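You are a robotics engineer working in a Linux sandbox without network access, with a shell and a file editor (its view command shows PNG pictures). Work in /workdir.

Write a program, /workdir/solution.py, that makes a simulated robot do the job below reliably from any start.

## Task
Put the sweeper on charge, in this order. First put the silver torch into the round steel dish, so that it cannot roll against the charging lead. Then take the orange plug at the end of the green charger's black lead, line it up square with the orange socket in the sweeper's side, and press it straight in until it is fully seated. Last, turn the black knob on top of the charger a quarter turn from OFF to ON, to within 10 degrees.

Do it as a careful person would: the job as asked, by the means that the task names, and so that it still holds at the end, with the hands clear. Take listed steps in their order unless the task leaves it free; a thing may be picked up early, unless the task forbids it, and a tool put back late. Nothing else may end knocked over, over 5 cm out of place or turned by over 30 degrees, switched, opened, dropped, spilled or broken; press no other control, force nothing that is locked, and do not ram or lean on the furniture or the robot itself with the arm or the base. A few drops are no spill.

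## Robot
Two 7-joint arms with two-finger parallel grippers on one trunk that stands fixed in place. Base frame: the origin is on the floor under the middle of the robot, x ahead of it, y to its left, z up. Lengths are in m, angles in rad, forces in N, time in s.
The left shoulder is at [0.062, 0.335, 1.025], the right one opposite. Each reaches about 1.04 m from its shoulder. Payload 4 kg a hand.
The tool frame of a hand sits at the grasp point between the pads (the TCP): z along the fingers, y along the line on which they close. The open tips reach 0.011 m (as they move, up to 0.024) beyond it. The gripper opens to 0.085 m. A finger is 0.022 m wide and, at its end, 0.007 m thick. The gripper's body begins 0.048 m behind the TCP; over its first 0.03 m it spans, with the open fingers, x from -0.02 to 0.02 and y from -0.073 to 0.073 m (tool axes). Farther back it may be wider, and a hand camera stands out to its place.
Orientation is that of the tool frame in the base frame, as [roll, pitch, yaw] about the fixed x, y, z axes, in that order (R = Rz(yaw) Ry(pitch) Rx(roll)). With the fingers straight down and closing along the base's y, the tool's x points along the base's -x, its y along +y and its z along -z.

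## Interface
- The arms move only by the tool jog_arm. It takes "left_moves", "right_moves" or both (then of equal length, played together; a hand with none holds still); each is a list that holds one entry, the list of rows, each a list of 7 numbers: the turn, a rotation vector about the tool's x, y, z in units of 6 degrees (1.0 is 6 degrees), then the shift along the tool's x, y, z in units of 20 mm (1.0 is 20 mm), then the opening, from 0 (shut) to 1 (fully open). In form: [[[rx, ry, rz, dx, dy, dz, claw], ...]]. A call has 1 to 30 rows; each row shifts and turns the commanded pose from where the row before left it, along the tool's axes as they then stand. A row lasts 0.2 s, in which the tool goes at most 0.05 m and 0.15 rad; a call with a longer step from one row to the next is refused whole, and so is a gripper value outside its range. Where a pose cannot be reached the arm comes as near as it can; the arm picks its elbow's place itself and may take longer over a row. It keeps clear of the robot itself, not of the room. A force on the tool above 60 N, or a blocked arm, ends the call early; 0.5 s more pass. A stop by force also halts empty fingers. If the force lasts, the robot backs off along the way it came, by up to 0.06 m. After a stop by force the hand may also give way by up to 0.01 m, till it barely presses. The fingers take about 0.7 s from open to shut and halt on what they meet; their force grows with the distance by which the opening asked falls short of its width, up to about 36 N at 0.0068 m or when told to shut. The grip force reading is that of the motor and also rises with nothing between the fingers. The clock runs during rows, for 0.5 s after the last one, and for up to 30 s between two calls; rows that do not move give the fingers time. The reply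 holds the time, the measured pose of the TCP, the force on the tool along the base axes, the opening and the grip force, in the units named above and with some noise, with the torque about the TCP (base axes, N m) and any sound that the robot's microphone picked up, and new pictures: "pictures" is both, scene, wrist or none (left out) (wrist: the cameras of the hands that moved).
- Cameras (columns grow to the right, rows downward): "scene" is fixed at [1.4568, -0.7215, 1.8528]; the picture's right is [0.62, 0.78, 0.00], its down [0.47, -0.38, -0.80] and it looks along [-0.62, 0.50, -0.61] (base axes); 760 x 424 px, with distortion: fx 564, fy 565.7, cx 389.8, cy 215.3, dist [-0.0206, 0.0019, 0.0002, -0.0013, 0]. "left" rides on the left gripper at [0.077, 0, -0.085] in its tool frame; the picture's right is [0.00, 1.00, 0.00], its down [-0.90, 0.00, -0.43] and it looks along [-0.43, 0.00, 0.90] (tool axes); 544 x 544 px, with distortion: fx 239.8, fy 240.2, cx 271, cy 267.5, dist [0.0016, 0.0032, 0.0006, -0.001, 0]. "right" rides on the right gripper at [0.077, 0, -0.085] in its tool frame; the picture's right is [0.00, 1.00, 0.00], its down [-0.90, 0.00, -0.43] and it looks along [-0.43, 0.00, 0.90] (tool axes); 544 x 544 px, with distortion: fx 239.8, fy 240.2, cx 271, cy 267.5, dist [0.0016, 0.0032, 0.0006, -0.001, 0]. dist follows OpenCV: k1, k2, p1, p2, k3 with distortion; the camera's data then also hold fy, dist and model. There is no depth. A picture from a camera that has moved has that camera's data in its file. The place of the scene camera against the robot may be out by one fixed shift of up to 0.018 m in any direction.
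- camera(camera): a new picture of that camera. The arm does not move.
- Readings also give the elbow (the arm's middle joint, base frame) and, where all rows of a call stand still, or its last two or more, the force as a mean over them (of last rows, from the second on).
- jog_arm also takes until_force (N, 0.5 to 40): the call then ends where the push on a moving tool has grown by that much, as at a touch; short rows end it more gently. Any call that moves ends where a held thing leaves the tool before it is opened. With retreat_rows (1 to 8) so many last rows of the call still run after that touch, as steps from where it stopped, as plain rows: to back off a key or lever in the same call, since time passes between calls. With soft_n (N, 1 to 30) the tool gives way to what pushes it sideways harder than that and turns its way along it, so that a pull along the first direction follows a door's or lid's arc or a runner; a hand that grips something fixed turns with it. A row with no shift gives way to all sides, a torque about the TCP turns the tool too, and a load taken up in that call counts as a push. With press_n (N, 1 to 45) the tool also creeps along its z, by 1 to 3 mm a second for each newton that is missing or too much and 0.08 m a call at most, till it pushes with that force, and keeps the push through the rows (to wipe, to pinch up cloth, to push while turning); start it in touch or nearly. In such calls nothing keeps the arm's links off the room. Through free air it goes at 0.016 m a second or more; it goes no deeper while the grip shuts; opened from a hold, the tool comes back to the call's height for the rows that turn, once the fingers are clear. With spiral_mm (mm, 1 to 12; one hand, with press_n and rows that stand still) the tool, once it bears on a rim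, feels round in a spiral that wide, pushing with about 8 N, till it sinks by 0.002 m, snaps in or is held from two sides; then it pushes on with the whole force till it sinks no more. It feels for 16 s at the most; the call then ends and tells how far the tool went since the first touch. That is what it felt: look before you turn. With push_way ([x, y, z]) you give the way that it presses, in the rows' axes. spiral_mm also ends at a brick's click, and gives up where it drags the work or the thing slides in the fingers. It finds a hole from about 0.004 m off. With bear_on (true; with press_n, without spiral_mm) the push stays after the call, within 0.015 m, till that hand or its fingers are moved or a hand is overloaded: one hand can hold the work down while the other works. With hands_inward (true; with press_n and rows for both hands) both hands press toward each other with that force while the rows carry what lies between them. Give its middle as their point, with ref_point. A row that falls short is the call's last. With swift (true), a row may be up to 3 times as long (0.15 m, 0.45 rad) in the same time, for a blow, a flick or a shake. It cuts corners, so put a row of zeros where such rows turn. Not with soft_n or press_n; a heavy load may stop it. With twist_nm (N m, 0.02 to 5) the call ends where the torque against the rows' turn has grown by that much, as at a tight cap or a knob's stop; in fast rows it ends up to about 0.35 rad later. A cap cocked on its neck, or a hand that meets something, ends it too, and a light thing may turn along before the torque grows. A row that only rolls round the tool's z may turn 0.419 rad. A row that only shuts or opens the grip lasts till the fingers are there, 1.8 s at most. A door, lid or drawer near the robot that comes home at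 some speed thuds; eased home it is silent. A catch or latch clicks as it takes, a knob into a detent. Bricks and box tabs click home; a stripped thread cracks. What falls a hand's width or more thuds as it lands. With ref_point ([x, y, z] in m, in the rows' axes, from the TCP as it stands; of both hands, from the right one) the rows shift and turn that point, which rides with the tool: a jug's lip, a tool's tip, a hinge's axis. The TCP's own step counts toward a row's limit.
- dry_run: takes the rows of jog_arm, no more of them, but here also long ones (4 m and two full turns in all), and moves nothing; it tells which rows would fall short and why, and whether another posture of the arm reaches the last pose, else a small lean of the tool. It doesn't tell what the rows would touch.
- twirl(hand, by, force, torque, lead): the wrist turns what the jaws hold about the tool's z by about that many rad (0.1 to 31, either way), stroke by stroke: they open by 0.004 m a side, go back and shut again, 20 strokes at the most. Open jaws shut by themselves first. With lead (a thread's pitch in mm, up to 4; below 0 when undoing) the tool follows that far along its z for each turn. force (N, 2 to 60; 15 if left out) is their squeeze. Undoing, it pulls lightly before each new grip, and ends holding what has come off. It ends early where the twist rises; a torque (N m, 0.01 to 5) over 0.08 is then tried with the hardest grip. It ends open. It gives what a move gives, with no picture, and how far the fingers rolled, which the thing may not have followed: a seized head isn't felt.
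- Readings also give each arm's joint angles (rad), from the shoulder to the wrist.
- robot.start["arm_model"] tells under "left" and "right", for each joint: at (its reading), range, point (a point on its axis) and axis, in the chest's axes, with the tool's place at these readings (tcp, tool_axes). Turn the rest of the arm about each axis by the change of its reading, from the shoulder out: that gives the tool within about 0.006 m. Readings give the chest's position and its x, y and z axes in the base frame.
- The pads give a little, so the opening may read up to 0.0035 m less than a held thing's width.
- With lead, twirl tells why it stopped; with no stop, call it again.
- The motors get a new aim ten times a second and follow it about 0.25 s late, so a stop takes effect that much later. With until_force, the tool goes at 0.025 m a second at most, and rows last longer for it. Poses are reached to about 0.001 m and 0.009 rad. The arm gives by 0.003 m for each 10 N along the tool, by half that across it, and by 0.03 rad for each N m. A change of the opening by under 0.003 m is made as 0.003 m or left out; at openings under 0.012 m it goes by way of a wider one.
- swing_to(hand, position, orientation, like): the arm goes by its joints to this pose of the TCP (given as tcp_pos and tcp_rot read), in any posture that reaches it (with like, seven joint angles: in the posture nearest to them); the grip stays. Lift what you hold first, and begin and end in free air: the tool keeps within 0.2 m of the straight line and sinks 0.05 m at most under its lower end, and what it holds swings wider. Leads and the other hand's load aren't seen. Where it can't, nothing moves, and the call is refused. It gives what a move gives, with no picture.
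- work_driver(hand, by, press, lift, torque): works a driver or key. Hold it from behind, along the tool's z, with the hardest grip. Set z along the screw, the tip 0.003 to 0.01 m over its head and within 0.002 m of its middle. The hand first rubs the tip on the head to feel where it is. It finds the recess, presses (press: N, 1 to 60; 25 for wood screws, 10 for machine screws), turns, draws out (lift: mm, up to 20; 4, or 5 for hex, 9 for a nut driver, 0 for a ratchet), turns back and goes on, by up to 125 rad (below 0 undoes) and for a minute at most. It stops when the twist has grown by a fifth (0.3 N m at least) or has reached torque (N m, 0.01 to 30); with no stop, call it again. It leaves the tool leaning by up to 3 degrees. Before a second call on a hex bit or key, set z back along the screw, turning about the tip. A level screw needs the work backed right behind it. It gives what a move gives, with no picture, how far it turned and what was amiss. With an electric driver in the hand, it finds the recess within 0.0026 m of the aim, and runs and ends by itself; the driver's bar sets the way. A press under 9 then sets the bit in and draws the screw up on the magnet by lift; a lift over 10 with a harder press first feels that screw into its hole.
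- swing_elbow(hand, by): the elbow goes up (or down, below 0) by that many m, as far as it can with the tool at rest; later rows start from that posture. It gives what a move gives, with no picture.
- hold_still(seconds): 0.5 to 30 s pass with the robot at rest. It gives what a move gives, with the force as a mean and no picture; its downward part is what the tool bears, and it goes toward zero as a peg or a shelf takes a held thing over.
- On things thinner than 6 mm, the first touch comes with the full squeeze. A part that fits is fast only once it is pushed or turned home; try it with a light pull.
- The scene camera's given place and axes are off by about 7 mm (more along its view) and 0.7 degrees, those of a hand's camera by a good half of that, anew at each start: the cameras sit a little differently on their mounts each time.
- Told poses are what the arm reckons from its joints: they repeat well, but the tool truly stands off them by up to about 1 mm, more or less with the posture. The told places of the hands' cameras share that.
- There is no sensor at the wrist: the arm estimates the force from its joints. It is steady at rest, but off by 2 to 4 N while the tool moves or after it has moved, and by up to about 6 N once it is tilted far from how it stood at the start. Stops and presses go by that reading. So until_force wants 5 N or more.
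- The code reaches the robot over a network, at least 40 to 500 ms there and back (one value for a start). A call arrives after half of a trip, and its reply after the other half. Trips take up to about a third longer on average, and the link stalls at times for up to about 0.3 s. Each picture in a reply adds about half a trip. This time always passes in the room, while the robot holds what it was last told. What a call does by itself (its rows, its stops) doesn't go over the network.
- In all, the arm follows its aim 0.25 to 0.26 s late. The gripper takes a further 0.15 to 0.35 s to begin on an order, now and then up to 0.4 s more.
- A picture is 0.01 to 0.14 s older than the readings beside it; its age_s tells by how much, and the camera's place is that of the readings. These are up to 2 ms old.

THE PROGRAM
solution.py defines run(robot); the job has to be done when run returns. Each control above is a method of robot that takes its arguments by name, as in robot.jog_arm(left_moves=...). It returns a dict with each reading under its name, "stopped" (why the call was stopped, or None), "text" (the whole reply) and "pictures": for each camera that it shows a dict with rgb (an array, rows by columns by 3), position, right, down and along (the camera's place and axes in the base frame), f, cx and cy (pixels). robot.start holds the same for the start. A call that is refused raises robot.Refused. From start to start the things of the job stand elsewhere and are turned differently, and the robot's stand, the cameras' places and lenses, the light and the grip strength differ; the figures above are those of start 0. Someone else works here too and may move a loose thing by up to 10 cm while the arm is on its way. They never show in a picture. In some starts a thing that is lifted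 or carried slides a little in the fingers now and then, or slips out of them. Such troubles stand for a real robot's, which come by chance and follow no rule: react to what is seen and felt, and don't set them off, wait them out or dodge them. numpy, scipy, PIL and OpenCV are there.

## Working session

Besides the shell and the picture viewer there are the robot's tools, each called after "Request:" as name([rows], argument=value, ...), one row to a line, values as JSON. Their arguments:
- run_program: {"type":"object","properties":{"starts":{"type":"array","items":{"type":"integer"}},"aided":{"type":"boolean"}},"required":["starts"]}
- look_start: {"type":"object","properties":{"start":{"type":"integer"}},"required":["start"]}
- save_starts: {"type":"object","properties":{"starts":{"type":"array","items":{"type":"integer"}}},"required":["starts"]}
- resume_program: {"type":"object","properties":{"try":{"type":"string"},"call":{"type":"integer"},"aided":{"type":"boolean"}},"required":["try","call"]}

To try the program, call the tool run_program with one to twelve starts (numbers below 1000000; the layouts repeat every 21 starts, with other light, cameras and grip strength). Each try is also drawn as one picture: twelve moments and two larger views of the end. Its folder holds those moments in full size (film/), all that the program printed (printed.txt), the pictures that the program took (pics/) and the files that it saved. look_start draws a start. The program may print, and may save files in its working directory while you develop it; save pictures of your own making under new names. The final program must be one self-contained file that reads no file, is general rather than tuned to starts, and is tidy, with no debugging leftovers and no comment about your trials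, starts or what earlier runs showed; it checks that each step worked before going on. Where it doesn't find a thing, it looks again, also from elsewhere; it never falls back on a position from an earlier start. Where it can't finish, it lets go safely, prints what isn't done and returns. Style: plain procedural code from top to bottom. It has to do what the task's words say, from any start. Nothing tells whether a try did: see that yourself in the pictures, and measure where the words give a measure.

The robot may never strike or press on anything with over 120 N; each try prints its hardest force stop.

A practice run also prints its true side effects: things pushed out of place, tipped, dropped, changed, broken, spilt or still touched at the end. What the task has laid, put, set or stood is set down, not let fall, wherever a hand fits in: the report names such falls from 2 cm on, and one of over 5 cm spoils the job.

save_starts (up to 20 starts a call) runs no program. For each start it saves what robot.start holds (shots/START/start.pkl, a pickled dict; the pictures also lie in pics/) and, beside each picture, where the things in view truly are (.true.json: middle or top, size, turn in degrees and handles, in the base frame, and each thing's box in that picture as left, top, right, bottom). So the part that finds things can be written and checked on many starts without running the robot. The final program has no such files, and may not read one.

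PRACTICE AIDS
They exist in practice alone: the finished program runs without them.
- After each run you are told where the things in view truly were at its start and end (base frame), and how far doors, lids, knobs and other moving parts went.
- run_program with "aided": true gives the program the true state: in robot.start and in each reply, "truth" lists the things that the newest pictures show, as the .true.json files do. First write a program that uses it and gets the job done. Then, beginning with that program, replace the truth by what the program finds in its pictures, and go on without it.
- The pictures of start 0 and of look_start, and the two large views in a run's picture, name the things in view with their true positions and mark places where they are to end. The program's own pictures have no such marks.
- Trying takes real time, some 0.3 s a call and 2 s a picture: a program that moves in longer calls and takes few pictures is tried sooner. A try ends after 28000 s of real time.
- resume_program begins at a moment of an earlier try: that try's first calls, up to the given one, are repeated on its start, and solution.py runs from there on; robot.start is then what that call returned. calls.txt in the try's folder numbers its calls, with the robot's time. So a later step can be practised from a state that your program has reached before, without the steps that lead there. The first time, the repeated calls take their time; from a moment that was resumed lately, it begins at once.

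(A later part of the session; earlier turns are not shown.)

```bash
cd /workdir; cat dev/p2_vision.py
```

```text
# ---------------------------------------------------------------- pictures

def ramp(x, low, high):
    return np.clip((x - low) / (high - low), 0, 1)


def eye_of(view):
    return view["position"] + view["axes"] @ now["mount"][view["camera"]]


def project(view, points):
    local = (points - eye_of(view)) @ view["axes"]
    x, y = np.moveaxis(np.clip(local[..., :2] / np.maximum(local[..., 2:], 1e-3), -2.5, 2.5), -1, 0)
    (k1, k2, p1, p2, k3), r2 = view["dist"], x * x + y * y
    bend = 1 + r2 * (k1 + r2 * (k2 + r2 * k3))
    bent = [x * bend + 2 * p1 * x * y + p2 * (r2 + 2 * x * x), y * bend + 2 * p2 * x * y + p1 * (r2 + 2 * y * y)]
    return np.stack(bent, -1) * view["focal"] + view["centre"]


def values_at(image, pixels):
    return ndimage.map_coordinates(image, [pixels[..., 1], pixels[..., 0]], order=1)


def corners(xs, ys, zs):
    return np.column_stack(combinations(xs, ys, zs))


def unhidden(view):
    """1 where a picture shows the room, 0 where the robot stands in the way."""
    clear = np.ones(view["light"].shape, np.float32)
    for hand in HANDS:
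        place, rot = pose(hand)
        middles, radii = link_balls(chain(hand, joints(hand))[2])
        middles, width = middles[0], opening(hand)
        if hand != view["camera"]:
            balls = hand_balls(width)
            middles, radii = np.vstack([middles, place + balls[:, :3] @ rot.T]), np.append(radii, balls[:, 3])
        for middle, radius in zip(middles, radii):
            depth = (middle - eye_of(view)) @ view["axes"][:, 2]
            if depth > 2 * radius:
                x, y = project(view, middle)
                cv2.circle(clear, (int(x), int(y)), int(0.85 * view["focal"][0] * radius / depth), 0, -1)
        tip, half = finger_reach(width), width / 2
        parts = [corners([-0.022, 0.012], [-0.075, 0.075], [-0.075, -0.048])]
        for side in (-1, 1):
            pad = corners([-0.012, 0.012], side * (half + np.array([0, 0.009])), [tip, tip - 0.04])
            joint = corners([-0.018, 0.018], side * (half + np.array([0, 0.026])), [tip - 0.036])
            parts += [pad, np.vstack([joint, corners([-0.02, 0.02], [side * 0.01, side * 0.07], [-0.06])])]
        for part in parts:
            if ((place + part @ rot.T - eye_of(view)) @ view["axes"][:, 2]).min() > 0.01:
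                cv2.fillConvexPoly(clear, cv2.convexHull(project(view, place + part @ rot.T).astype(np.int32)), 0)
    return clear


def as_view(camera, picture):
    """A picture with its camera's data and, for each pixel, how much it looks like each material."""
    rgb = cv2.GaussianBlur(np.asarray(picture["rgb"], np.float32), (0, 0), 0.7)
    red, green, blue = np.moveaxis(rgb + 2, -1, 0)
    view = {"camera": camera, "position": np.array(picture["position"], float), "light": red,
            "axes": tool_axes(picture["along"], picture["right"]), "dist": picture.get("dist", np.zeros(5)),
            "focal": np.array([picture["f"], picture.get("fy", picture["f"])]),
            "centre": np.array([picture["cx"], picture["cy"]]), "redness": red - green, "shade": -green}
    if camera in HANDS and opening(camera) > 0.0845:
        check_mount(view)
    warm, yellow = np.log(red / green), np.log(green / blue)
    clear, lit = unhidden(view), ramp(green, 25, 45)
    woody = (warm > 0.1) & (warm < 0.42) & (yellow > 0.18) & (yellow < 0.65) & (red > 90)
    wood_tone = np.median((warm + yellow)[woody]) if woody.mean() > 0.02 else 0.55
    tone = warm + yellow - wood_tone
    grey = ramp(-tone, 0.14, 0.34) * ramp(tone, -0.95, -0.75) * ramp(warm, -0.22, -0.12)
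    orange = ramp(warm, 0.38, 0.52) * ramp(yellow, 0.4, 0.6) * ramp(red, 35, 60)
    green_paint = ramp(-warm, 0.04, 0.16) * ramp(-np.abs(yellow), -0.35, -0.2) * lit
    view.update(clear=clear, orange=orange * clear, green=green_paint * clear, dark=(1 - ramp(green, 35, 65)) * clear,
                white=ramp(red, 100, 150) * ramp(-np.abs(warm) - np.abs(yellow), -0.35, -0.2) * clear,
                steel=grey * lit * clear, silver=(2 * grey - 1) * ramp(green, 45, 75) * clear,
                wood=ramp(-np.abs(tone), -0.3, -0.18) * ramp(red, 45, 70) * clear)
    return view


def snap(camera):
    return as_view(camera, now["robot"].camera(camera=camera)["pictures"][camera])


# ---------------------------------------------------------------- finding things by their pattern

def pattern_of(name, along, across):
    """What a thing looks like from above: (material, where, weight), in the thing's own frame."""
    ring = np.hypot(along, across)
    if name == "charger":
        top = (np.abs(along + 0.045) < 0.085) & (np.abs(across - 0.025) < 0.075)
        label = (np.abs(along + 0.085) < 0.035) & (np.abs(across - 0.025) < 0.065)
        return [("green", top & ~label & (ring > 0.02), 0.5), ("white", label, 0.4), ("green", label, -0.4),
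                ("dark", ring < 0.016, 0.1)]
    if name == "dish":
        return [("steel", ring < DISH_RADIUS - 0.002, 1), ("steel", np.abs(ring - DISH_RADIUS - 0.012) < 0.01, -1)]
    if name == "socket":
        return [("orange", ring < 0.018, 1), ("orange", np.abs(ring - 0.048) < 0.012, -2), ("wood", ring < 0.05, -1)]
    outline = PLUG if name == "plug" else TORCH
    out = np.maximum(np.abs(across) - np.interp(along, *outline.T), np.abs(along) - outline[-1, 0])
    if name == "plug":
        return [("orange", out < 0, 0.9), ("orange", (out > 0.003) & (out < 0.02), -1),
                ("dark", np.hypot(along + 0.058, 1.5 * across) < 0.012, 0.2)]
    return [("silver", out < -0.003, 0.5), ("silver", (out > 0) & (out < 0.016), -0.5)]


def search(name, view, centre, reach, height, allowed=None):
    """Lay a thing's pattern over the picture in all places and turns: best score, place and bearing."""
    grain, span = {"charger": (0.006, 30), "dish": (0.004, 24)}.get(name, (0.003, 35))
    steps = grain * np.arange(-int(reach / grain) - span, int(reach / grain) + span + 1)
    places = np.stack(np.broadcast_arrays(centre[0] + steps[:, None], centre[1] + steps, height), -1)
    pixels = project(view, places)
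    barred = np.linalg.norm((places - centre)[..., :2], axis=-1) > reach
    if allowed:
        barred |= ~allowed(places)
    offsets = grain * np.arange(-span, span + 1)
    layers = {layer: values_at(view[layer], pixels) for layer, _, _ in pattern_of(name, offsets, offsets)}
    best = -np.inf, centre, 0.0
    for angle in np.radians(np.arange(0, 360, 360 if name in ("dish", "socket") else 7.5)):
        along = np.cos(angle) * offsets[:, None] + np.sin(angle) * offsets
        across = np.cos(angle) * offsets - np.sin(angle) * offsets[:, None]
        kernels = dict.fromkeys(layers, 0)
        for layer, where, weight in pattern_of(name, along, across):
            kernels[layer] = kernels[layer] + np.float32(weight * where / where.sum())
        score = sum(cv2.filter2D(layers[layer], -1, kernels[layer]) for layer in layers) - 9 * barred
        at = np.unravel_index(score.argmax(), score.shape)
        if score[at] > best[0]:
            best = score[at], places[at], angle
    return best


# ---------------------------------------------------------------- measuring things by their edges

def solid(outline):
    """The visible border of a round solid along x: points on it and their direction, clockwise in the picture."""
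    angles = np.linspace(0, 2 * np.pi, 72, endpoint=False)
    ring = np.column_stack([0 * angles, np.cos(angles), np.sin(angles)])

    def border(to_pixels):
        hulls, points, ways = [], [], []
        for piece in zip(outline, outline[1:]):
            rims = np.vstack([[spot, 0, 0] + radius * ring for spot, radius in piece])
            pixels = to_pixels(rims).astype(np.float32)
            order = cv2.convexHull(pixels, returnPoints=False)[:, 0]
            hulls.append((rims[order], pixels[order]))
        for rim, pixels in hulls:
            on, way = along_lines(rim, np.roll(rim, -1, 0), to_pixels)
            outer = [all(cv2.pointPolygonTest(other, tuple(map(float, pixel)), True) < -0.01
                         for _, other in hulls if other is not pixels) for pixel in to_pixels(on)]
            points.append(on[outer])
            ways.append(way[outer])
        return np.vstack(points), np.vstack(ways)

    return border


def along_lines(starts, ends, to_pixels):
    """Points along straight lines, two pixels apart, and the lines' directions."""
    lengths = np.append(0, np.cumsum(np.linalg.norm(to_pixels(ends) - to_pixels(starts), axis=1)))
    at = np.interp(np.arange(1, lengths[-1], max(2, lengths[-1] / 600)), lengths, np.arange(len(lengths)))
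    line = np.minimum(at.astype(int), len(starts) - 1)
    return starts[line] + (at - line)[:, None] * (ends - starts)[line], unit(ends - starts)[line]


def lines(*paths):
    """A border made of fixed paths, each clockwise round the thing as the camera sees it."""
    starts, ends = (np.vstack([np.array(path, float)[part] for path in paths]) for part in (np.s_[:-1], np.s_[1:]))
    return lambda to_pixels: along_lines(starts, ends, to_pixels)


def rectangle(x0, x1, y0, y1):
    return [(x0, y0, 0), (x0, y1, 0), (x1, y1, 0), (x1, y0, 0), (x0, y0, 0)]


def circle(radius):
    return radius * level(np.linspace(0, -2 * np.pi, 73))


def edges_near(view, layer, pixels, outward, window):
    """How far out from each pixel the layer falls off most steeply, and how steeply."""
    steps = np.arange(-window - 1.5, window + 1.6, 0.5)
    sideways = outward[:, None, None, ::-1] * [1, -1] * np.array([-1, 0, 1])[:, None, None]
    profile = values_at(view[layer], pixels[:, None, None] + sideways + steps[:, None] * outward[:, None, None]).mean(1)
    fall = profile[:, :-4] - profile[:, 4:]
    peak = 1 + (fall * np.exp(-0.5 * (steps[2:-2] / window) ** 2))[:, 1:-1].argmax(1)
    before, top, after = (fall[np.arange(len(fall)), peak + k] for k in (-1, 0, 1))
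    nudge = 0.25 * (after - before) / np.maximum(2 * top - before - after, 1e-6)
    inside = (pixels > window + 2).all(1) & (pixels < np.array(view[layer].shape[::-1]) - window - 3).all(1)
    return steps[2:-2][peak] + np.clip(nudge, -0.5, 0.5), np.where(inside & (np.abs(nudge) < 0.6), np.maximum(top, 0), 0)


def fit_edges(views, layer, border, place, rot, doubt, contrast, windows=(9, 6, 4, 2.5, 2), masked=True):
    """Shift and turn a shape until its border lies on the edges in the pictures.

    `doubt` tells how far the guess may be off: three shifts and three turns in the shape's own axes.
    Gives the pose and the share of the border that was seen in its place.
    """
    change, doubt = np.zeros(6), np.array(doubt) + 1e-7

    def pixels_of(view, points, change):
        return project(view, place + (change[:3] + points @ turn(change[3:]).T) @ rot.T)

    for window in windows:
        slopes, misses, trust = [], [], []
        for view in views:
            points, ways = border(lambda p: pixels_of(view, p, change))
            pixels = pixels_of(view, points, change)
            outward = unit(pixels_of(view, points + 1e-4 * ways, change) - pixels)[:, ::-1] * [1, -1]
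            miss, strength = edges_near(view, layer, pixels, outward, window)
            shown = values_at(view["clear"], pixels + 3 * outward) > 0.5 if masked else miss < np.inf
            slope = [np.sum((pixels_of(view, points, change + step) - pixels) * outward, 1) for step in 1e-5 * np.eye(6)]
            slopes.append(np.transpose(slope)[shown] * 1e5 * doubt)
            misses.append(miss[shown])
            trust.append(ramp(strength[shown], 0.3 * contrast, contrast))
        slopes, misses, trust = np.vstack(slopes), np.hstack(misses), np.hstack(trust)
        if trust.sum() < 12:
            return place, rot, 0.0
        step, left = np.zeros(6), misses
        for scale in window * np.array([1, 0.6, 0.4, 0.3, 0.2, 0.2]):
            weighted = slopes.T * (0.25 * trust / (1 + (left / scale) ** 2) ** 2)
            step = np.linalg.solve(weighted @ slopes + np.eye(6), weighted @ misses - change / doubt)
            left = misses - slopes @ step
        change = change + step * doubt
    return place + rot @ change[:3], rot @ turn(change[3:]), np.mean(trust * (np.abs(left) < 1))


def finger_borders():
    """The open fingers' borders as the hand's camera sees them, in the tool frame."""
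    right = np.array([[(-0.011, 0.0426, -0.02), (-0.011, 0.0426, 0.002)], [(-0.005, 0.0426, 0.011), (0.005, 0.0426, 0.011)],
                      [(0.0092, 0.0435, 0.0097), (0.0092, 0.049, 0.0097)]])
    return lines(*right, *(right[:, ::-1] * [1, -1, 1]))


def check_mount(view):
    """A camera sits a little off its told place; its own open fingers show by how much."""
    hand = view["camera"]
    now["backlit"][hand] = np.maximum(now["backlit"].get(hand, 0), view["light"])
    plain = dict(view, fingers=-np.minimum(now["backlit"][hand], 130))
    place, rot = pose(hand)
    on, ways = finger_borders()(lambda p: project(view, place + p @ rot.T))
    on, ways = place + on[::2] @ rot.T, ways[::2] @ rot.T
    outward = unit(project(view, on + 1e-4 * ways) - project(view, on))[:, ::-1] * [1, -1]
    steps = np.arange(-0.012, 0.0121, 0.0012)
    shifts = (corners(steps, steps, 2 * steps[5:-5]) + now["mount"][hand]) @ view["axes"].T
    pixels = project(view, on + shifts[:, None])
    fall = values_at(plain["fingers"], pixels - 2.5 * outward) - values_at(plain["fingers"], pixels + 2.5 * outward)
    guess = place + shifts[np.minimum(fall, 60).sum(1).argmax()]
    seen, _, share = fit_edges([plain], "fingers", finger_borders(), guess, rot, [0.003] * 3 + [0] * 3, 25,
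                               (4, 3, 2, 2), masked=False)
    if share > now["mount_share"].get(hand, 0.72):
        now["mount"][hand], now["mount_share"][hand] = now["mount"][hand] - (seen - place) @ view["axes"], share


def frame_of(axis, side=None):
    """Axes of a long thing: x along it, y to its side (level unless given)."""
    side = np.cross(UP, axis) if side is None else side
    return tool_axes(np.cross(axis, side), axis)


def fit_torch(view, middle, rot, doubt):
    """Shift and turn the torch's shape onto the picture; `doubt` frees three of the six ways to move.

    The torch is a mirror: it is silver where it shows the ceiling and brown where it shows the bench.
    """
    spot, angle = combinations(np.arange(-0.081, 0.082, 0.006), np.linspace(0, 2 * np.pi, 24, endpoint=False))
    radius = np.interp(spot, *TORCH.T)
    out = np.column_stack([(radius - np.interp(spot + 0.001, *TORCH.T)) / 0.001, np.cos(angle), np.sin(angle)])
    skin, normal = np.column_stack([spot, radius[:, None] * out[:, 1:]]), unit(out)
    steps, score = np.linspace(-1, 1, 9), 0.0
    moves = np.zeros((len(steps) ** 3, 6))
    moves[:, np.flatnonzero(doubt)] = corners(steps, steps, steps)
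    for scale in (1, 0.4, 0.12):
        eye = (eye_of(view) - middle) @ rot
        to_eye = unit(eye - skin)
        facing = np.sum(to_eye * normal, 1)
        bright = (facing > 0.05) & ((2 * facing[:, None] * normal - to_eye) @ rot[2] > 0)
        border, ways = (x[::4] for x in solid(TORCH)(lambda p: project(view, middle + p @ rot.T)))
        outward = unit(np.cross(ways, border - eye))
        points = np.vstack([skin[bright], border + 0.002 * outward, border + 0.008 * outward])
        weights = np.append(unit(facing[bright] * radius[bright]) ** 2, np.full(2 * len(border), -0.5 / len(border))) / 2
        tries = scale * moves * doubt
        moved = middle + (tries[:, None, :3] + points @ np.swapaxes(turn(tries[:, 3:]), 1, 2)) @ rot.T
        scores = values_at(view["silver"], project(view, moved)) @ weights - 0.002 * scale * np.abs(moves).sum(1)
        best = tries[scores.argmax()]
        middle, rot, score = middle + rot @ best[:3], rot @ turn(best[3:]), scores.max()
    return score, middle, rot


# ---------------------------------------------------------------- seeing the things of the job

def on_bench(points):
    along, across, _ = np.moveaxis((points - now["knob"]) @ turn(UP * now["angle"]), -1, 0)
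    return (along > -0.14) & (along < 0.6) & (across > np.where(along < 0.07, 0.12, -0.05)) & (across < 1.0)


def see_charger(view, centre, reach):
    """Score, foot of the knob, and the direction from the label toward the knob's side."""
    score, knob, angle = search("charger", view, centre, reach, CHARGER_TOP_Z)
    label = lines(rectangle(-0.1195, -0.0495, -0.04, 0.09))
    knob, rot, share = fit_edges([view], "light", label, knob, turn(UP * angle), [0.01, 0.01, 0, 0, 0, 0.1], 25)
    return score - 0.2 * (share < 0.3), knob, rot[:, 0]


def see_dish(view, centre, reach):
    """Score and middle of the dish's rim."""
    score, middle, _ = search("dish", view, centre, reach, DISH_RIM_Z, on_bench)
    rim = lines(circle(DISH_RADIUS))
    middle, _, share = fit_edges([view], "steel", rim, middle, np.eye(3), [0.01, 0.01, 0, 0, 0, 0], 0.3)
    return score + 0.4 * (share - 0.6), middle, UP


def see_torch(view, centre, reach):
    """Score, middle and axis (toward the head) of the torch where it lies on the bench."""
    def beside_dish(points):
        return on_bench(points) & (np.linalg.norm((points - now["dish"])[..., :2], axis=-1) > DISH_RADIUS + 0.01)

    _, place, angle = search("torch", view, centre, reach, BENCH_Z + 0.027, beside_dish)
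    guesses = [torch_on_bench(*place[:2], angle + half) for half in (0, np.pi)]
    if "torch" in now:
        guesses.append(now["torch"])
    fits = [fit_torch(view, middle, frame_of(axis), [0.024, 0.012, 0, 0, 0, 0.2]) for middle, axis in guesses]
    score, middle, rot = max(fits, key=lambda fit: fit[0])
    return score, *torch_on_bench(*middle[:2], bearing(rot[:, 0]))


def see_plug(view, centre, reach):
    """Score, middle and axis (toward the nose) of the plug where it lies on the bench."""
    score, place, angle = search("plug", view, centre, reach, BENCH_Z + 0.018, on_bench)
    middle, rot, share = fit_edges([view], "redness", solid(PLUG), place, turn(UP * angle),
                                   [0.01, 0.01, 0.0005, 0, 0.01, 0.2], 25)
    return score - 0.3 * (share < 0.3), middle, rot[:, 0]


def fit_socket(views, rim, doubt):
    """The middle of the socket's rim, and the share of its border that was seen."""
    upright = frame_of(UP, level(0.0))
    rim, _, share = fit_edges(views, "redness", solid(SOCKET), rim, upright, [0.003, doubt, doubt, 0, 0, 0], 20)
    return rim, share


def see_socket(view, centre, reach):
    """Score and middle of the socket's rim, beside the bench."""
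    score, place, _ = search("socket", view, centre, reach, SOCKET_RIM_Z - 0.016, lambda points: ~on_bench(points))
    rim, share = fit_socket([view], place + 0.016 * UP, 0.02)
    return score - 0.3 * (share < 0.3), rim, UP


def see_held_plug(view, held):
    """The plug's middle and axis in the tool frame. It can slide and pivot between the pads."""
    place, rot = pose(view["camera"])
    fits = []
    for slide in (0, -0.01, 0.01):
        frame = frame_of(rot @ held[1], rot[:, 1])
        fits.append(fit_edges([view], "redness", solid(PLUG), place + rot @ (held[0] + slide * held[1]), frame,
                              [0.006, 0.001, 0.004, 0, 0.15, 0.01], 25))
        if fits[-1][2] > 0.7:
            break
    middle, frame, share = max(fits, key=lambda fit: fit[2])
    if share < 0.35:
        raise Trouble("the plug was not seen between the fingers")
    return (middle - place) @ rot, frame[:, 0] @ rot


def see_pointer(view):
    """Measure where the knob is, and give the bearing of its white pointer."""
    score, knob, ahead = see_charger(view, now["knob"], 0.04)
    knob, _, share = fit_edges([view], "shade", solid(KNOB_FOOT), knob, frame_of(UP, ahead), [0, 0.002, 0.002, 0, 0, 0],
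                               15, (6, 4, 2.5, 2))
    top, angles = knob + (KNOB_TOP_Z - CHARGER_TOP_Z) * UP, np.radians(np.arange(0, 360, 3.0))
    rays = np.arange(0.006, 0.0161, 0.001)[:, None, None] * level(angles)
    shine = values_at(view["light"], project(view, top + rays)).mean(0)
    _, rot, mark = fit_edges([view], "light", lines(rectangle(0.005, 0.017, -0.0013, 0.0013)), top,
                             turn(UP * angles[shine.argmax()]), [0.001, 0.001, 0, 0, 0, 0.2], 20, (3, 2, 2))
    if score < 0.5 or share < 0.25 or mark < 0.5:
        raise Trouble("the knob was not seen well")
    note_charger(knob, bearing(ahead))
    return bearing(rot[:, 0])
```

```bash
cd /workdir; cat dev/p3_torchplan.py dev/p4_plan.py
```

```text
# ---------------------------------------------------------------- planning for the torch

def grip_pose(middle, axis, spot, lean, bite, flip, roll):
    """The tool's pose on a rod: `spot` along its axis, leaning toward its front, rolled round it.

    The pads reach `bite` past the axis; `flip` tells toward which end the camera stands.
    """
    spot, lean, bite, flip, roll = (np.asarray(x, float)[..., None] for x in (spot, lean, bite, flip, roll))
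    side = unit(np.cross(UP, axis))
    above = np.cos(roll) * np.cross(axis, side) + np.sin(roll) * side
    height = 0.0232 * np.cos(lean) + 0.011 * np.abs(np.sin(lean)) - bite
    rot = tool_axes(np.sin(lean) * axis - np.cos(lean) * above, flip * (np.cos(lean) * axis + np.sin(lean) * above))
    return middle + spot * axis + height * above, rot


def drawn_in(hand, place, rot):
    """The pose, shifted on the level toward the shoulder where the arm would be too straight."""
    out = place - WRIST_TO_TCP * rot[..., 2] - now["arms"][hand]["point"][1]
    room = np.sqrt(np.maximum(0.718 ** 2 - out[..., 2:] ** 2, 0.01))
    return place - unit(out * [1, 1, 0]) * np.maximum(np.linalg.norm(out[..., :2], axis=-1, keepdims=True) - room, 0), rot


def torch_on_bench(x, y, angle):
    """Middle and axis (toward the head) of a torch that lies on the bench."""
    x, y, angle = np.broadcast_arrays(x, y, angle)
    return np.stack([x, y, np.full(x.shape, BENCH_Z + 0.019)], -1), unit(level(angle) + 0.06 * UP)


def torch_in_dish(angle):
    """The torch is longer than the dish: its head lies on the floor, its tail on the rim."""
    slope, ahead = 0.25, level(angle)
    axis = np.cos(slope) * ahead - np.sin(slope) * UP
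    edge = now["dish"] + 0.049 * ahead + (DISH_FLOOR_Z - DISH_RIM_Z) * UP
    return edge + TORCH[-1, 1] * (np.sin(slope) * ahead + np.cos(slope) * UP) - TORCH[-1, 0] * axis, axis


def torch_aloft(middle, axis, lean, clear):
    """The torch above a goal, all of it over the height `clear`, sloping as suits the hand's reach."""
    axis = np.where(np.asarray(lean)[..., None] > 0, level(bearing(axis)), axis)
    height = clear + TORCH[-1, 1] + TORCH[-1, 0] * np.maximum(-axis[..., 2:], 0)
    return middle * [1, 1, 0] + height * UP, axis


def torch_grips():
    """Ways to hold the torch (spot, lean, bite, flip) in which neither end meets the palm, and their worth."""
    leans = np.radians([-48, -40, -30, -15, 0, 15, 30, 40, 48, 53, 58])
    grips = np.column_stack(combinations([-0.05, -0.03, -0.012, 0.006], leans, [0.0105, 0.0065], [-1, 1]))
    spot, lean, bite, flip = grips.T
    fits = ((np.abs(lean) < 0.85) | (spot < -0.04)) & (flip * lean > -0.3)
    worth = -6 * np.abs(spot - 0.01) - 0.25 * np.abs(lean) - 80 * (0.0105 - bite)
    return grips[fits], worth[fits]


def rate_grips(hand, middles, axes, grips, rolls, things, clear=None):
    """For each pose of the torch and each grip: the best rating over the rolls, and that roll."""
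    i, j, roll = combinations(np.arange(len(middles)), np.arange(len(grips)), rolls)
    ease = ease_of_pose(hand, *grip_pose(middles[i], axes[i], *grips[j].T, roll), 0.046, things)
    if clear:
        above = grip_pose(*torch_aloft(middles[i], axes[i], grips[j, 1], clear), *grips[j].T, roll)
        ease = np.minimum(ease, ease_of_pose(hand, *above, 0.03, things))
    rating = np.where(ease > 0, ease - 0.5 * np.abs(roll), -9).reshape(len(middles), len(grips), len(rolls))
    return rating.max(2), np.array(rolls)[rating.argmax(2)]


def pick_legs(hand, place, rot, width):
    """From the look at a thing down to the grip."""
    return [(*drawn_in(hand, place - 0.09 * rot[..., 2] + 0.035 * UP, rot), width),
            (*drawn_in(hand, place - 0.03 * rot[..., 2] + 0.015 * UP, rot), width), (place, rot, width)]


def take_legs(hand, torch, grip, skew, roll, into_dish):
    """Down to the torch and up with it. One that lies a little askew is turned square as the fingers shut."""
    axis = turn(np.multiply.outer(skew, UP)) @ torch[1]
    place, rot = grip_pose(torch[0] + grip[0][..., None] * (torch[1] - axis), axis, *grip, roll)
    return pick_legs(hand, place, rot, 0.046) + [(*drawn_in(hand, place + (0.056 if into_dish else 0.02) * UP, rot), 0.03)]


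def lay_legs(hand, grip, goal, roll, into_dish):
    """With the torch in hand: over to the goal, down, and away with open fingers."""
    end, rot = grip_pose(*goal, *grip, roll)
    if into_dish:
        over = grip_pose(*torch_aloft(*goal, grip[1], DISH_RIM_Z + 0.012), *grip, roll)
    else:
        over = drawn_in(hand, end + 0.02 * UP, rot)
    return [(*over, 0.03), (end + 0.006 * UP, rot, 0.03), (end, rot, 0.044),
            (*drawn_in(hand, end - 0.07 * rot[..., 2] + 0.02 * UP, rot), 0.044)]


def rate_laying(hand, goals, grips, things, into_dish):
    if into_dish:
        return rate_grips(hand, *goals, grips, [0, -0.3, 0.3, -0.55, 0.55, -0.8, 0.8], things, DISH_RIM_Z + 0.012)
    return rate_grips(hand, *goals, grips, [0, -0.15, 0.15, -0.3, 0.3], things)


def plan_carry(hand, torch, goals, goal_worth, into_dish):
    """The best way for one hand to take the torch and lay it in one of the goal poses."""
    things = obstacles(hand, without=("torch",))
    grips, worth = torch_grips()
    skews = np.array([0, -0.15, 0.15, -0.3, 0.3])
    axes = turn(skews[:, None] * UP) @ torch[1]
    take, take_roll = np.empty((2, len(skews), len(grips)))
    for spot in np.unique(grips[:, 0]):
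        at = grips[:, 0] == spot
        middles = torch[0] + spot * (torch[1] - axes)
        take[:, at], take_roll[:, at] = rate_laying(hand, (middles, axes), grips[at], things, False)
    take -= 2 * np.abs(skews)[:, None]
    usable = np.flatnonzero(take.max(0) > -5)
    if not len(usable):
        return None
    skew, grips, worth = take.argmax(0)[usable], grips[usable], worth[usable]
    take, take_roll = take[skew, usable], take_roll[skew, usable]
    lay, lay_roll = rate_laying(hand, goals, grips, things, into_dish)
    extra = worth + (goal_worth - 0.1 * np.abs(wrapped(bearing(goals[1]) - bearing(torch[1]))))[:, None]
    rating = np.minimum(take, lay) + 0.3 * (take + lay) + extra
    i, j = np.unravel_index(np.argsort(-(rating + rng.uniform(0, 0.2, rating.shape)), None)[:40], rating.shape)
    i, j = i[np.minimum(take[j], lay[i, j]) > -5], j[np.minimum(take[j], lay[i, j]) > -5]
    if not len(i):
        return None
    legs = take_legs(hand, torch, grips[j].T, skews[skew[j]], take_roll[j], into_dish)
    legs += lay_legs(hand, grips[j].T, (goals[0][i], goals[1][i]), lay_roll[i, j], into_dish)
    extra = extra[i, j] - 0.5 * (np.abs(take_roll[j]) + np.abs(lay_roll[i, j])) - 2 * np.abs(skews[skew[j]])
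    plan = best_course(hand, legs, extra, things)
    if plan:
        i, j = i[plan["index"]], j[plan["index"]]
        plan.update(grip=grips[j], skew=skews[skew[j]], roll=take_roll[j], lay_roll=lay_roll[i, j],
                    goal=(goals[0][i], goals[1][i]), into_dish=into_dish)
    return plan


def best_of(plans):
    return max((plan for plan in plans if plan), key=lambda plan: plan["score"], default=None)


def dish_goals():
    return torch_in_dish(np.radians(np.arange(0, 360, 10)))


def plan_into_dish(torch):
    return best_of(plan_carry(hand, torch, dish_goals(), 0, True) for hand in HANDS)


def plan_turn_on_bench(torch, is_bare):
    """Lay the torch down on bare bench so that a hand can then bring it into the dish."""
    shifts = np.arange(-0.12, 0.121, 0.03)
    dx, dy, angle = combinations(shifts, shifts, np.radians(np.arange(0, 360, 15)))
    middles, axes = torch_on_bench(torch[0][0] + dx, torch[0][1] + dy, angle)
    spots = np.linspace(-0.07, 0.07, 6)[:, None]
    free = is_bare(middles[:, None] + spots * axes[:, None]).all(1)
    for share in (1, 0.66, 0.33):
        axis = level(bearing(torch[1]) + share * wrapped(angle - bearing(torch[1])))
        line = (torch[0] + share * (middles - torch[0]))[:, None] + spots * axis[:, None]
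        free &= np.linalg.norm((line - now["dish"])[..., :2], axis=-1).min(1) > DISH_RADIUS + 0.02 + 0.025 * share
        free &= gaps(line + 0.03 * UP, 0.025, now["room"]["bench"][1:] + now["room"]["charger"]).min(1) > 0.02 * share
    middles, axes = middles[free], axes[free]
    if not len(middles):
        return None
    grips, worth = torch_grips()
    goal_worth = np.full(len(middles), -9.0)
    for hand in HANDS:
        things, shoulder = obstacles(hand, without=("torch",)), now["arms"][hand]["point"][1]
        lay = rate_laying(hand, dish_goals(), grips, things, True)[0].max(0)
        good = lay > -5
        if good.any():
            take = rate_grips(hand, middles, axes, grips[good], [0], things)[0]
            ready = (np.minimum(take, lay[good]) + worth[good]).max(1)
            askew = np.abs(wrapped(bearing(axes) - bearing(middles - shoulder)))
            goal_worth = np.maximum(goal_worth, np.where(ready > -1, 2 * ready, -2 - askew))
    goal_worth -= 2 * np.linalg.norm(middles - torch[0], axis=1)
    return best_of(plan_carry(hand, torch, (middles, axes), goal_worth, False) for hand in HANDS)


# ---------------------------------------------------------------- planning for the plug and the knob

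def plug_in_tool(lean):
    """Where the plug's middle and axis lie in the tool frame when it is held with this lean."""
    place, rot = grip_pose(np.zeros(3), level(0.0), -0.015, lean, 0.0135, 1, 0)
    return np.einsum("...ji,...j->...i", rot, -place), rot[..., 0, :]


def over_socket(held, heading, gap):
    """The tool's pose that holds the plug nose down, `gap` over the socket, the fingers along `heading`."""
    middle, axis = held
    rot = tool_axes(-UP, level(heading)) @ np.swapaxes(tool_axes(axis, UP), -1, -2)
    return now["socket"] + (gap + PLUG[-1, 0]) * UP - np.einsum("...ij,...j->...i", rot, middle), rot


def plug_carry_legs(place, rot, held, heading, way):
    """From the grip up, half a turn round (the short or the long way), and over the socket."""
    hover, goal = over_socket(held, heading, 0.04)
    twist = turn_between(rot, goal)
    twist = np.where(np.asarray(way)[..., None] > 0, twist, twist - 2 * np.pi * unit(twist))
    lifted = place + 0.05 * UP
    edge = lifted + 0.45 * (hover - lifted) * [1, 1, 0] - 0.03 * level(now["angle"] + np.pi / 2) + 0.01 * UP
    return [(lifted, rot, 0.036), ((lifted + edge) / 2, turn(twist / 2) @ rot, 0.036), (edge, goal, 0.036), (hover, goal, 0.036)]


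def plan_plug():
    """Take the plug with the hand leaning toward its nose, so that it can stay clear of the sweeper's side."""
    lean, off_square, way = combinations(np.radians([42, 48]), np.radians([-45, -30, -15, 0, 15, 30, 45, 55]), [1, -1])
    heading = now["angle"] + np.pi / 2 + off_square
    place, rot = grip_pose(*now["plug"], -0.015, lean, 0.0135, 1, 0 * lean)
    held = plug_in_tool(lean)
    carry = plug_carry_legs(place, rot, held, heading, way)
    seat, goal = over_socket(held, heading, -0.025)
    tail = -np.einsum("nij,nj->ni", carry[1][1], held[1])
    lead_side = np.cross(level(heading), now["knob"] - now["socket"])[:, 2] / 0.6
    worth = 0.3 * np.cross(carry[1][1][:, :, 2], tail)[:, 2] * np.clip(3 * lead_side, -1, 1) - 0.2 * np.abs(off_square)
    plans = []
    for hand in HANDS:
        legs = pick_legs(hand, place, rot, 0.06) + carry + [(seat, goal, 0.052), (seat - 0.09 * goal[:, :, 2], goal, 0.052)]
        plans.append(best_course(hand, legs, worth, obstacles(hand, without=("plug", "socket")), 16))
    plan = best_of(plans)
    if plan:
        plan.update(lean=lean[plan["index"]], heading=heading[plan["index"]], way=way[plan["index"]])
    return plan


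def knob_pose(pointer, height):
    """Fingers down across the knob's ridge, their tips at this height over the charger's top."""
    rot = tool_axes(-UP, level(pointer))
    place = now["knob"] * [1, 1, 0] + (CHARGER_TOP_Z + height + finger_reach(0.009)) * UP
    return np.broadcast_to(place, rot.shape[:-1]), rot


def knob_legs(pointer, goal, flip):
    return [(*knob_pose(pointer + flip, 0.06), 0.085), (*knob_pose(pointer + flip, 0.009), 0.03),
            (*knob_pose(goal + flip, 0.009), 0.03), (*knob_pose(goal + flip, 0.06), 0.085)]


def plan_knob(pointer, goal):
    """Turn the knob's pointer from one bearing to another, with the hand either way round."""
    flip = np.array([0, np.pi])
    legs = knob_legs(pointer, goal, flip)
    plan = best_of(best_course(hand, legs, np.zeros(2), obstacles(hand, without=("knob",)), 30) for hand in HANDS)
    if plan:
        plan["flip"] = flip[plan["index"]]
    return plan
```

```bash
cd /workdir; cat dev/p5_main.py dev/log.py dev/vis.py
```

```text
# ---------------------------------------------------------------- looking round

def look_at(target, distance, side=None):
    """Take a hand's camera to a place over the target, if wished toward one side of it, and look."""
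    heading, tilt, spin = combinations(np.radians(np.arange(0, 360, 30)), np.radians([5, 20, 35, 50]),
                                       np.radians(np.arange(0, 360, 45)))
    rot = tool_axes(-np.sin(tilt)[:, None] * level(heading) - np.cos(tilt)[:, None] * UP, level(spin))
    place = target - rot @ ([0.077, 0, -0.085] + distance * unit([-0.15, 0, 1]))
    worth = -tilt if side is None else np.cos(heading - side) * np.sin(tilt) - 0.3 * tilt
    plans = []
    for hand in HANDS:
        things = obstacles(hand)
        ease = ease_of_pose(hand, place, rot, 0.085, things)
        some = np.argsort(-(ease + worth + rng.uniform(0, 0.1, len(ease))))[:30]
        plans.append(best_course(hand, [(place[some], rot[some], 0.085)], worth[some], things, 8))
    if not best_of(plans):
        raise Trouble("no hand can look there")
    return snap(begin(best_of(plans)))


def other_views(centre):
    """New pictures of a place, one after another, from more and more sides."""
    yield snap("scene")
    if "bench" in now["room"]:
        for side in (None, 0, 2.1, -2.1):
            try:
                yield look_at(centre, 0.32, side)
            except Trouble as trouble:
                print("Looking round: %s." % trouble)
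        for hand in HANDS:
            park(hand)
    else:
        for hand in HANDS:
            for spin in (1.5, 3.0, 4.5):
                travel(hand, now["home"][hand] - np.sign(now["home"][hand][6]) * spin * np.eye(7)[6])
                yield snap(hand)
            park(hand)
    yield snap("scene")


def spotted(name, views, centre, reach):
    """Look for a thing in these pictures and note where it is; tells whether it was there."""
    see, least = {"charger": (see_charger, 0.66), "socket": (see_socket, 0.6), "dish": (see_dish, 0.6),
                  "torch": (see_torch, 0.68), "plug": (see_plug, 0.6)}[name]
    sightings = [(see(view, centre, reach), view["camera"] in HANDS) for view in views]
    sightings = [(score + 0.15 * near, place, axis) for (score, place, axis), near in sightings if score > least]
    if not sightings:
        return False
    _, place, axis = max(sightings, key=lambda sighting: sighting[0])
    if name == "charger":
        note_charger(place, bearing(axis))
    elif name == "socket":
        note_socket(place)
    elif name == "dish":
        note_dish(place)
    else:
        note_lying(name, place, axis, TORCH if name == "torch" else PLUG)
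    return True


def locate(name, views, centre, reach):
    """Find a thing in the pictures at hand, or else in new ones."""
    if not spotted(name, views, centre, reach):
        if not any(spotted(name, [view], centre, reach + 0.1) for view in other_views(centre)):
            raise Trouble("the %s was not found" % name)


def survey():
    views = [as_view(camera, picture) for camera, picture in now["state"]["pictures"].items()]
    locate("charger", views, np.array([0.6, 0, BENCH_Z]), 0.6)
    corner, rot = now["knob"] * [1, 1, 0] + BENCH_Z * UP, turn(UP * now["angle"])
    locate("socket", views, corner + rot @ [-0.35, 0.5, 0], 0.22)
    for name in ("dish", "torch", "plug"):
        locate(name, views, corner + rot @ [0.15, 0.42, 0], 0.4)


def has_moved(before, after):
    return np.linalg.norm(after[0] - before[0]) > 0.008 or after[1] @ before[1] < np.cos(0.1)


def take(name, hand, legs_now, width, without):
    """Come down on a lying thing, looking anew on the way, and shut the fingers on it. Gives the poses to go on with."""
    for _ in range(4):
        if not spotted(name, [snap(hand)], now[name][0], 0.13):
            raise Trouble("the %s is not where it was" % name)
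        poses, before = checked(hand, legs_now(), without), now[name]
        set_fingers(hand, width)
        go(hand, poses[:2])
        steady = spotted(name, [snap(hand)], now[name][0], 0.13) and not has_moved(before, now[name])
        if steady:
            poses = checked(hand, legs_now()[1:], without)
            go(hand, poses[:1])
            if not glide(hand, poses[1:2], 0.004, until_force=9):
                set_fingers(hand, 0)
                rest(hand, 3)
                if holding(hand, name):
                    return poses[2:]
                set_fingers(hand, width)
            go(hand, poses[:1], 0.01)
        go(hand, checked(hand, legs_now()[:1], without))
        set_fingers(hand, 0.085)
    raise Trouble("the %s could not be taken" % name)


def holding(hand, name):
    low, high = (0.022, 0.036) if name == "torch" else (0.02, 0.041)
    return now["width"][hand] == 0 and low < opening(hand) < high


def carry(hand, name, poses, step=0.015):
    stopped = glide(hand, poses, step)
    if not holding(hand, name):
        raise Trouble("the %s slipped out of the fingers" % name)
    if stopped:
        raise Trouble("the hand was stopped with the %s (%s)" % (name, stopped))


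def back_off(hand, width=0.05):
    """Open the fingers and draw the hand back out of whatever it is near."""
    set_fingers(hand, max(width, opening(hand)))
    place, rot = pose(hand)
    ways = unit(np.array([-rot[:, 2] + 0.3 * UP, -rot[:, 2], -rot[:, 2] + UP, UP]))
    legs = [(*drawn_in(hand, place + 0.08 * ways, np.tile(rot, (4, 1, 1))), width)]
    ease, _ = rehearse(hand, np.tile(joints(hand), (4, 1)), legs, obstacles(hand, without=("torch", "plug", "knob")))
    glide(hand, [(legs[0][0][np.argmax(ease - 0.2 * np.arange(4))], rot)], 0.015)


# ---------------------------------------------------------------- the torch

def bare_bench(views, torch):
    """A test that tells for places whether the pictures show free bench all round them."""
    around = np.vstack([np.zeros(3), 0.02 * level(np.arange(6) * np.pi / 3), 0.04 * level(np.arange(10) * np.pi / 5)])

    def is_bare(places):
        points = places[..., None, :] * [1, 1, 0] + around + BENCH_Z * UP
        wood = np.max([values_at(view["wood"], project(view, points)) for view in views], 0)
        own = distance_to(rod(torch[0] - 0.085 * torch[1], torch[0] + 0.085 * torch[1], 0), points) < 0.05
        return np.all(((wood > 0.3) | own) & on_bench(points), -1)

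    return is_bare


def lay_torch(hand, plan):
    """Bring the torch over its goal, lower it till it bears, and let go."""
    if plan["into_dish"]:
        spotted("dish", [snap(hand)], now["dish"], 0.13)
    for _ in range(3):
        goals = dish_goals() if plan["into_dish"] else tuple(x[None] for x in plan["goal"])
        things, dish = obstacles(hand, without=("torch",)), now["dish"]
        rating, roll = (x[:, 0] for x in rate_laying(hand, goals, plan["grip"][None], things, plan["into_dish"]))
        worth = 0.3 * rating - 0.5 * np.abs(roll) - 0.3 * np.abs(wrapped(bearing(goals[1]) - bearing(plan["goal"][1])))
        grips = np.tile(plan["grip"], (len(roll), 1)).T
        best, poses = best_from_here(hand, lay_legs(hand, grips, goals, roll, plan["into_dish"]), worth, things)
        carry(hand, "torch", poses[:1])
        if plan["into_dish"]:
            spotted("dish", [snap(hand)], dish, 0.13)
        if np.linalg.norm(now["dish"] - dish) < 0.006:
            break
    if not glide(hand, poses[1:2], 0.004, until_force=7):
        glide(hand, [(poses[2][0] - 0.006 * UP, poses[2][1])], 0.0015, until_force=5)
    set_fingers(hand, 0.044)
    note_lying("torch", goals[0][best], goals[1][best], TORCH)
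    go(hand, poses[3:], 0.015)


def stow_torch():
    turned = 0
    for _ in range(8):
        view = look_at((now["torch"][0] + now["dish"]) / 2, 0.32)
        locate("dish", [view], now["dish"], 0.13)
        if now.get("laid"):
            return
        locate("torch", [view], now["torch"][0], 0.15)
        plan = plan_into_dish(now["torch"])
        if not plan or (plan["score"] < -0.6 and not turned):
            plan = plan_turn_on_bench(now["torch"], bare_bench([view, snap("scene")], now["torch"])) or plan
        if not plan:
            raise Trouble("no hand can take the torch")
        hand = begin(plan)
        try:
            poses = take("torch", hand, lambda: take_legs(hand, now["torch"], plan["grip"], plan["skew"], plan["roll"], plan["into_dish"]),
                         0.046 if abs(plan["roll"]) > 0.1 else 0.056, ("torch",))
            carry(hand, "torch", poses, 0.01)
            lay_torch(hand, plan)
            turned += not plan["into_dish"]
            now["laid"] = plan["into_dish"]
        except Trouble as trouble:
            print("Trying again: %s." % trouble)
            put_down(hand, "torch")
    raise Trouble("the torch does not lie in the dish")


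def put_down(hand, name):
    if holding(hand, name):
        place, rot = pose(hand)
        glide(hand, [(place * [1, 1, 0] + (BENCH_Z + 0.012) * UP, rot)], 0.003, until_force=6)
    back_off(hand)


# ---------------------------------------------------------------- the plug

def line_up(hand, held, heading):
    """Come down over the socket in steps, measuring plug and socket in the same pictures."""
    views = []
    for gap in (0.04, 0.022, 0.008):
        carry(hand, "plug", checked(hand, [(*over_socket(held, heading, gap), 0.036)], ("plug", "socket")), 0.01)
        views.append(snap(hand))
        held = see_held_plug(views[-1], held)
        rim, share = fit_socket(views, now["socket"], 0.006)
        if share < 0.35:
            raise Trouble("the socket was not seen under the plug")
        note_socket(rim)
    return held


def depth_in_socket(hand, held):
    place, rot = pose(hand)
    return now["socket"][2] - (place + rot @ (held[0] + PLUG[-1, 0] * held[1]))[2]


def enter_socket(hand, held, heading):
    """Lower the plug gently. Where it meets the rim, lift it and try a little to one side."""
    for ahead, aside in ((0, 0), (2, 0), (-2, 0), (1, 1.8), (-1, -1.8), (1, -1.8), (-1, 1.8), (4, 0), (-4, 0)):
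        offset = 0.001 * (ahead * level(heading) + aside * level(heading + np.pi / 2))
        place, rot = over_socket(held, heading, 0.004)
        carry(hand, "plug", [(place + offset, rot)], 0.004)
        nudge(hand, -0.013 * UP, 0.001, until_force=5)
        if depth_in_socket(hand, held) > 0.005:
            return True
        nudge(hand, 0.006 * UP, 0.003)
    return False


def press_home(hand, held):
    """Press the plug straight down till it snaps in."""
    for push in (20, 32):
        start = pose(hand)[0]
        stroke = SEAT_DEPTH - depth_in_socket(hand, held) + 0.0008 * push
        if not nudge(hand, -stroke * UP, 0.0015, until_force=push):
            snapped = heard("snap", "click")
            nudge(hand, (stroke - (start - pose(hand)[0])[2]) * UP, 0.003)
        else:
            snapped = heard("snap", "click")
        if snapped:
            return True
    return False


def plug_in():
    for _ in range(5):
        plan = plan_plug()
        if not plan:
            raise Trouble("no hand can take the plug")
        hand = begin(plan)
        lean, heading = plan["lean"], plan["heading"]

        def legs_now():
            place, rot = grip_pose(*now["plug"], -0.015, lean, 0.0135, 1, 0)
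            return pick_legs(hand, place, rot, 0.06) + plug_carry_legs(place, rot, plug_in_tool(lean), heading, plan["way"])

        poses = take("plug", hand, legs_now, 0.06, ("plug", "socket"))
        carry(hand, "plug", poses[:1], 0.01)
        held = see_held_plug(snap(hand), plug_in_tool(lean))
        carry(hand, "plug", poses[1:], 0.02)
        held = line_up(hand, held, heading)
        if not (enter_socket(hand, held, heading) and press_home(hand, held)):
            raise Trouble("the plug did not go in")
        snap(hand)
        set_fingers(hand, 0.052)
        place, rot = pose(hand)
        go(hand, [(place - 0.09 * rot[:, :, 2][0] if rot.ndim == 3 else place - 0.09 * rot[:, 2], rot)], 0.015)
        snap(hand)
        now["room"]["plug"] = [rod(now["socket"], now["socket"] + 0.1 * UP, 0.02)]
        return


# ---------------------------------------------------------------- the knob

def switch_on():
    pointer = now["angle"] + np.pi
    for _ in range(4):
        plan = plan_knob(pointer, now["angle"] + np.pi / 2)
        if not plan:
            raise Trouble("no hand can reach the knob")
        hand = begin(plan)
        pointer = see_pointer(snap(hand))
        goal = now["angle"] + np.pi / 2
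        poses = checked(hand, knob_legs(pointer, goal, plan["flip"]), ("knob",))
        set_fingers(hand, 0.03)
        go(hand, poses[:1])
        if not glide(hand, poses[1:2], 0.004, until_force=9):
            set_fingers(hand, 0)
            rest(hand, 3)
            if 0.006 < opening(hand) < 0.014:
                jog(hand, [(UP * wrapped(pointer - goal) / 24, np.zeros(3))] * 24, twist_nm=1.0)
            set_fingers(hand, 0.03)
        nudge(hand, 0.05 * UP, 0.015)
        set_fingers(hand, 0.085)
        pointer = see_pointer(snap(hand))
        if abs(wrapped(pointer - now["angle"] - np.pi / 2)) < np.radians(6):
            return
    raise Trouble("the knob does not point to ON")


def run(robot):
    start = robot.start
    now.clear()
    now.update(robot=robot, state=start, room={}, width=dict.fromkeys(HANDS, 0.085), backlit={}, mount_share={},
               mount=dict.fromkeys(("scene", *HANDS), np.zeros(3)),
               arms={hand: read_arm(start["arm_model"][hand], np.array(start["chest position"])) for hand in HANDS})
    now["home"] = {hand: joints(hand) for hand in HANDS}
    try:
        survey()
        stow_torch()
        plug_in()
        switch_on()
    except Trouble as trouble:
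        print("Not done: %s." % trouble)
    for hand in HANDS:
        park(hand)


import pickle, functools, traceback
np.set_printoptions(precision=4, suppress=True, linewidth=200)
TR = {}; CNT = [0]
NAMES = {'torch': 'torch', 'dish': 'steel parts dish', 'plug': 'orange charge plug', 'socket': 'orange charge socket', 'charger': 'charger switch'}
def _t(): return '%6.1f' % now['state']['time']
def _tr(n):
    t = TR.get(NAMES[n])
    return t and {k: t[k] for k in ('centre', 'yaw', 'tilt', 'foot_top_z', 'now', '_n') if k in t}
def snap(camera):
    r = now['robot'].camera(camera=camera); CNT[0] += 1
    for t in r.get('truth') or []: TR[t['name']] = dict(t, _n=CNT[0])
    import sys
    tag = sys._getframe(1).f_code.co_name
    keep = {k: v for k, v in now.items() if k not in ('robot', 'backlit')}
    keep['state'] = {k: v for k, v in now['state'].items() if k != 'pictures'}
    p = dict(r['pictures'][camera]); cv2.imwrite('s%02d.png' % CNT[0], np.asarray(p.pop('rgb'))[:, :, ::-1])
    pickle.dump(dict(now=keep, camera=camera, picture=p, truth=r.get('truth'), tag=tag), open('s%02d.pkl' % CNT[0], 'wb'))
    v = as_view(camera, r['pictures'][camera])
    print(_t(), 'snap', CNT[0], camera, tag, *([('mount', now['mount'][camera], round(float(now['mount_share'].get(camera, 0)), 2))] if tag in ('look_at',) else []))
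    if tag in ('lay_torch',): print('      TRUE torch', _tr('torch'), 'tcp', pose(camera)[0])
    return v
def _wrap(name, show):
    f = globals()[name]
    @functools.wraps(f)
    def g(*a, **k):
        try: r = f(*a, **k)
        except Trouble as e: print(_t(), name, 'TROUBLE', e); raise
        try: show(r, *a, **k)
        except Exception: traceback.print_exc()
        return r
    globals()[name] = g
def _see(n):
    def show(r, view, *a):
        t = _tr(n); e = ''
        if t:
            c = np.array(t['centre'])
            if n == 'socket': c = c - 0.013 * level(np.radians(t['yaw'] + 90)); c[2] = 0.871
            e = 'err %s' % np.round((r[1] - c) * 1000, 1)
            if n in ('torch', 'plug'): e += ' yaw %.1f tilt %s' % (np.degrees(wrapped(bearing(r[2]) - np.radians(t['yaw'] + 90 * (n == 'plug')))), t['tilt'])
            if t.get('_n', 0) != CNT[0]: e += ' (old)'
        print('       see', n, view['camera'], '%.2f' % r[0], r[1], '%.0f' % np.degrees(bearing(r[2])), e)
    _wrap('see_' + n, show)
for n in NAMES: _see(n)
def _plan(r, *a):
    print(_t(), 'plan', r and {k: (np.round(v, 3) if isinstance(v, (float, np.ndarray)) else v) for k, v in r.items() if k not in ('poses', 'index', 'goal')})
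for n in ('plan_into_dish', 'plan_turn_on_bench', 'plan_plug', 'plan_knob'): _wrap(n, _plan)
def _held(r, view, held):
    p, R = pose(view['camera']); t = _tr('plug')
    print('       held', r[0], 'lean %.1f' % np.degrees(np.arcsin(r[1][2])), 'y %.3f' % r[1][1], 'mid', p + R @ r[0], 'true', t)
_wrap('see_held_plug', _held)
_wrap('fit_socket', lambda r, views, *a: len(a) and a[1] < 0.01 and print('       socket', r[0], '%.2f' % r[1]))
_wrap('see_pointer', lambda r, *a: print('       pointer %.1f' % np.degrees(wrapped(now['angle'] + np.pi - r)), now['knob'], np.degrees(now['angle']), _tr('charger')))
def _jog(r, hand, rows, **o):
    st = now['state']; snd = [l for l in st['text'].split('\n') if l.startswith('heard')]
    if r or snd or o: print(_t(), '  jog', hand, len(rows), o, pose(hand)[0], 'F', force(hand), 'w', st[hand + '_width'], str(r)[:110], snd)
_wrap('jog', _jog)
_wrap('take', lambda r, name, hand, *a: print(_t(), 'took', name, opening(hand), pose(hand)[0]))
for n in ('enter_socket', 'press_home'): _wrap(n, lambda r, hand, held, *a, n=n: print(_t(), n, r, 'depth %.4f' % depth_in_socket(hand, held), force(hand)))
for n in ('stow_torch', 'plug_in', 'switch_on'): _wrap(n, lambda r, n=n: print(_t(), 'DONE', n, _tr('torch') if n == 'stow_torch' else ''))
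_run = run
def run(robot):
    TR.clear(); CNT[0] = 0
    for t in robot.start.get('truth') or []: TR[t['name']] = dict(t, _n=0)
    _run(robot)
import sys,time; sys.path.insert(0,'/workdir/dev')
import geo
for f in ('p1_core','p2_vision'): exec(open(f'/workdir/dev/{f}.py').read())
np.set_printoptions(precision=4,suppress=True,linewidth=200)
def init(st):
    now.clear(); now.update(state=st,room={},arms={h:read_arm(st['arm_model'][h],np.array(st['chest position'])) for h in HANDS},width={h:.085 for h in HANDS},mount={c:np.zeros(3) for c in ('scene',)+HANDS},backlit={},mount_share={}); now["home"]={h:joints(h) for h in HANDS}
def draw(im,px,col=(0,255,0),k=1):
    for x,y in px: cv2.circle(im,(int((x+.5)*k*8-4),int((y+.5)*k*8-4)),8,col,-1,cv2.LINE_AA,3)
```

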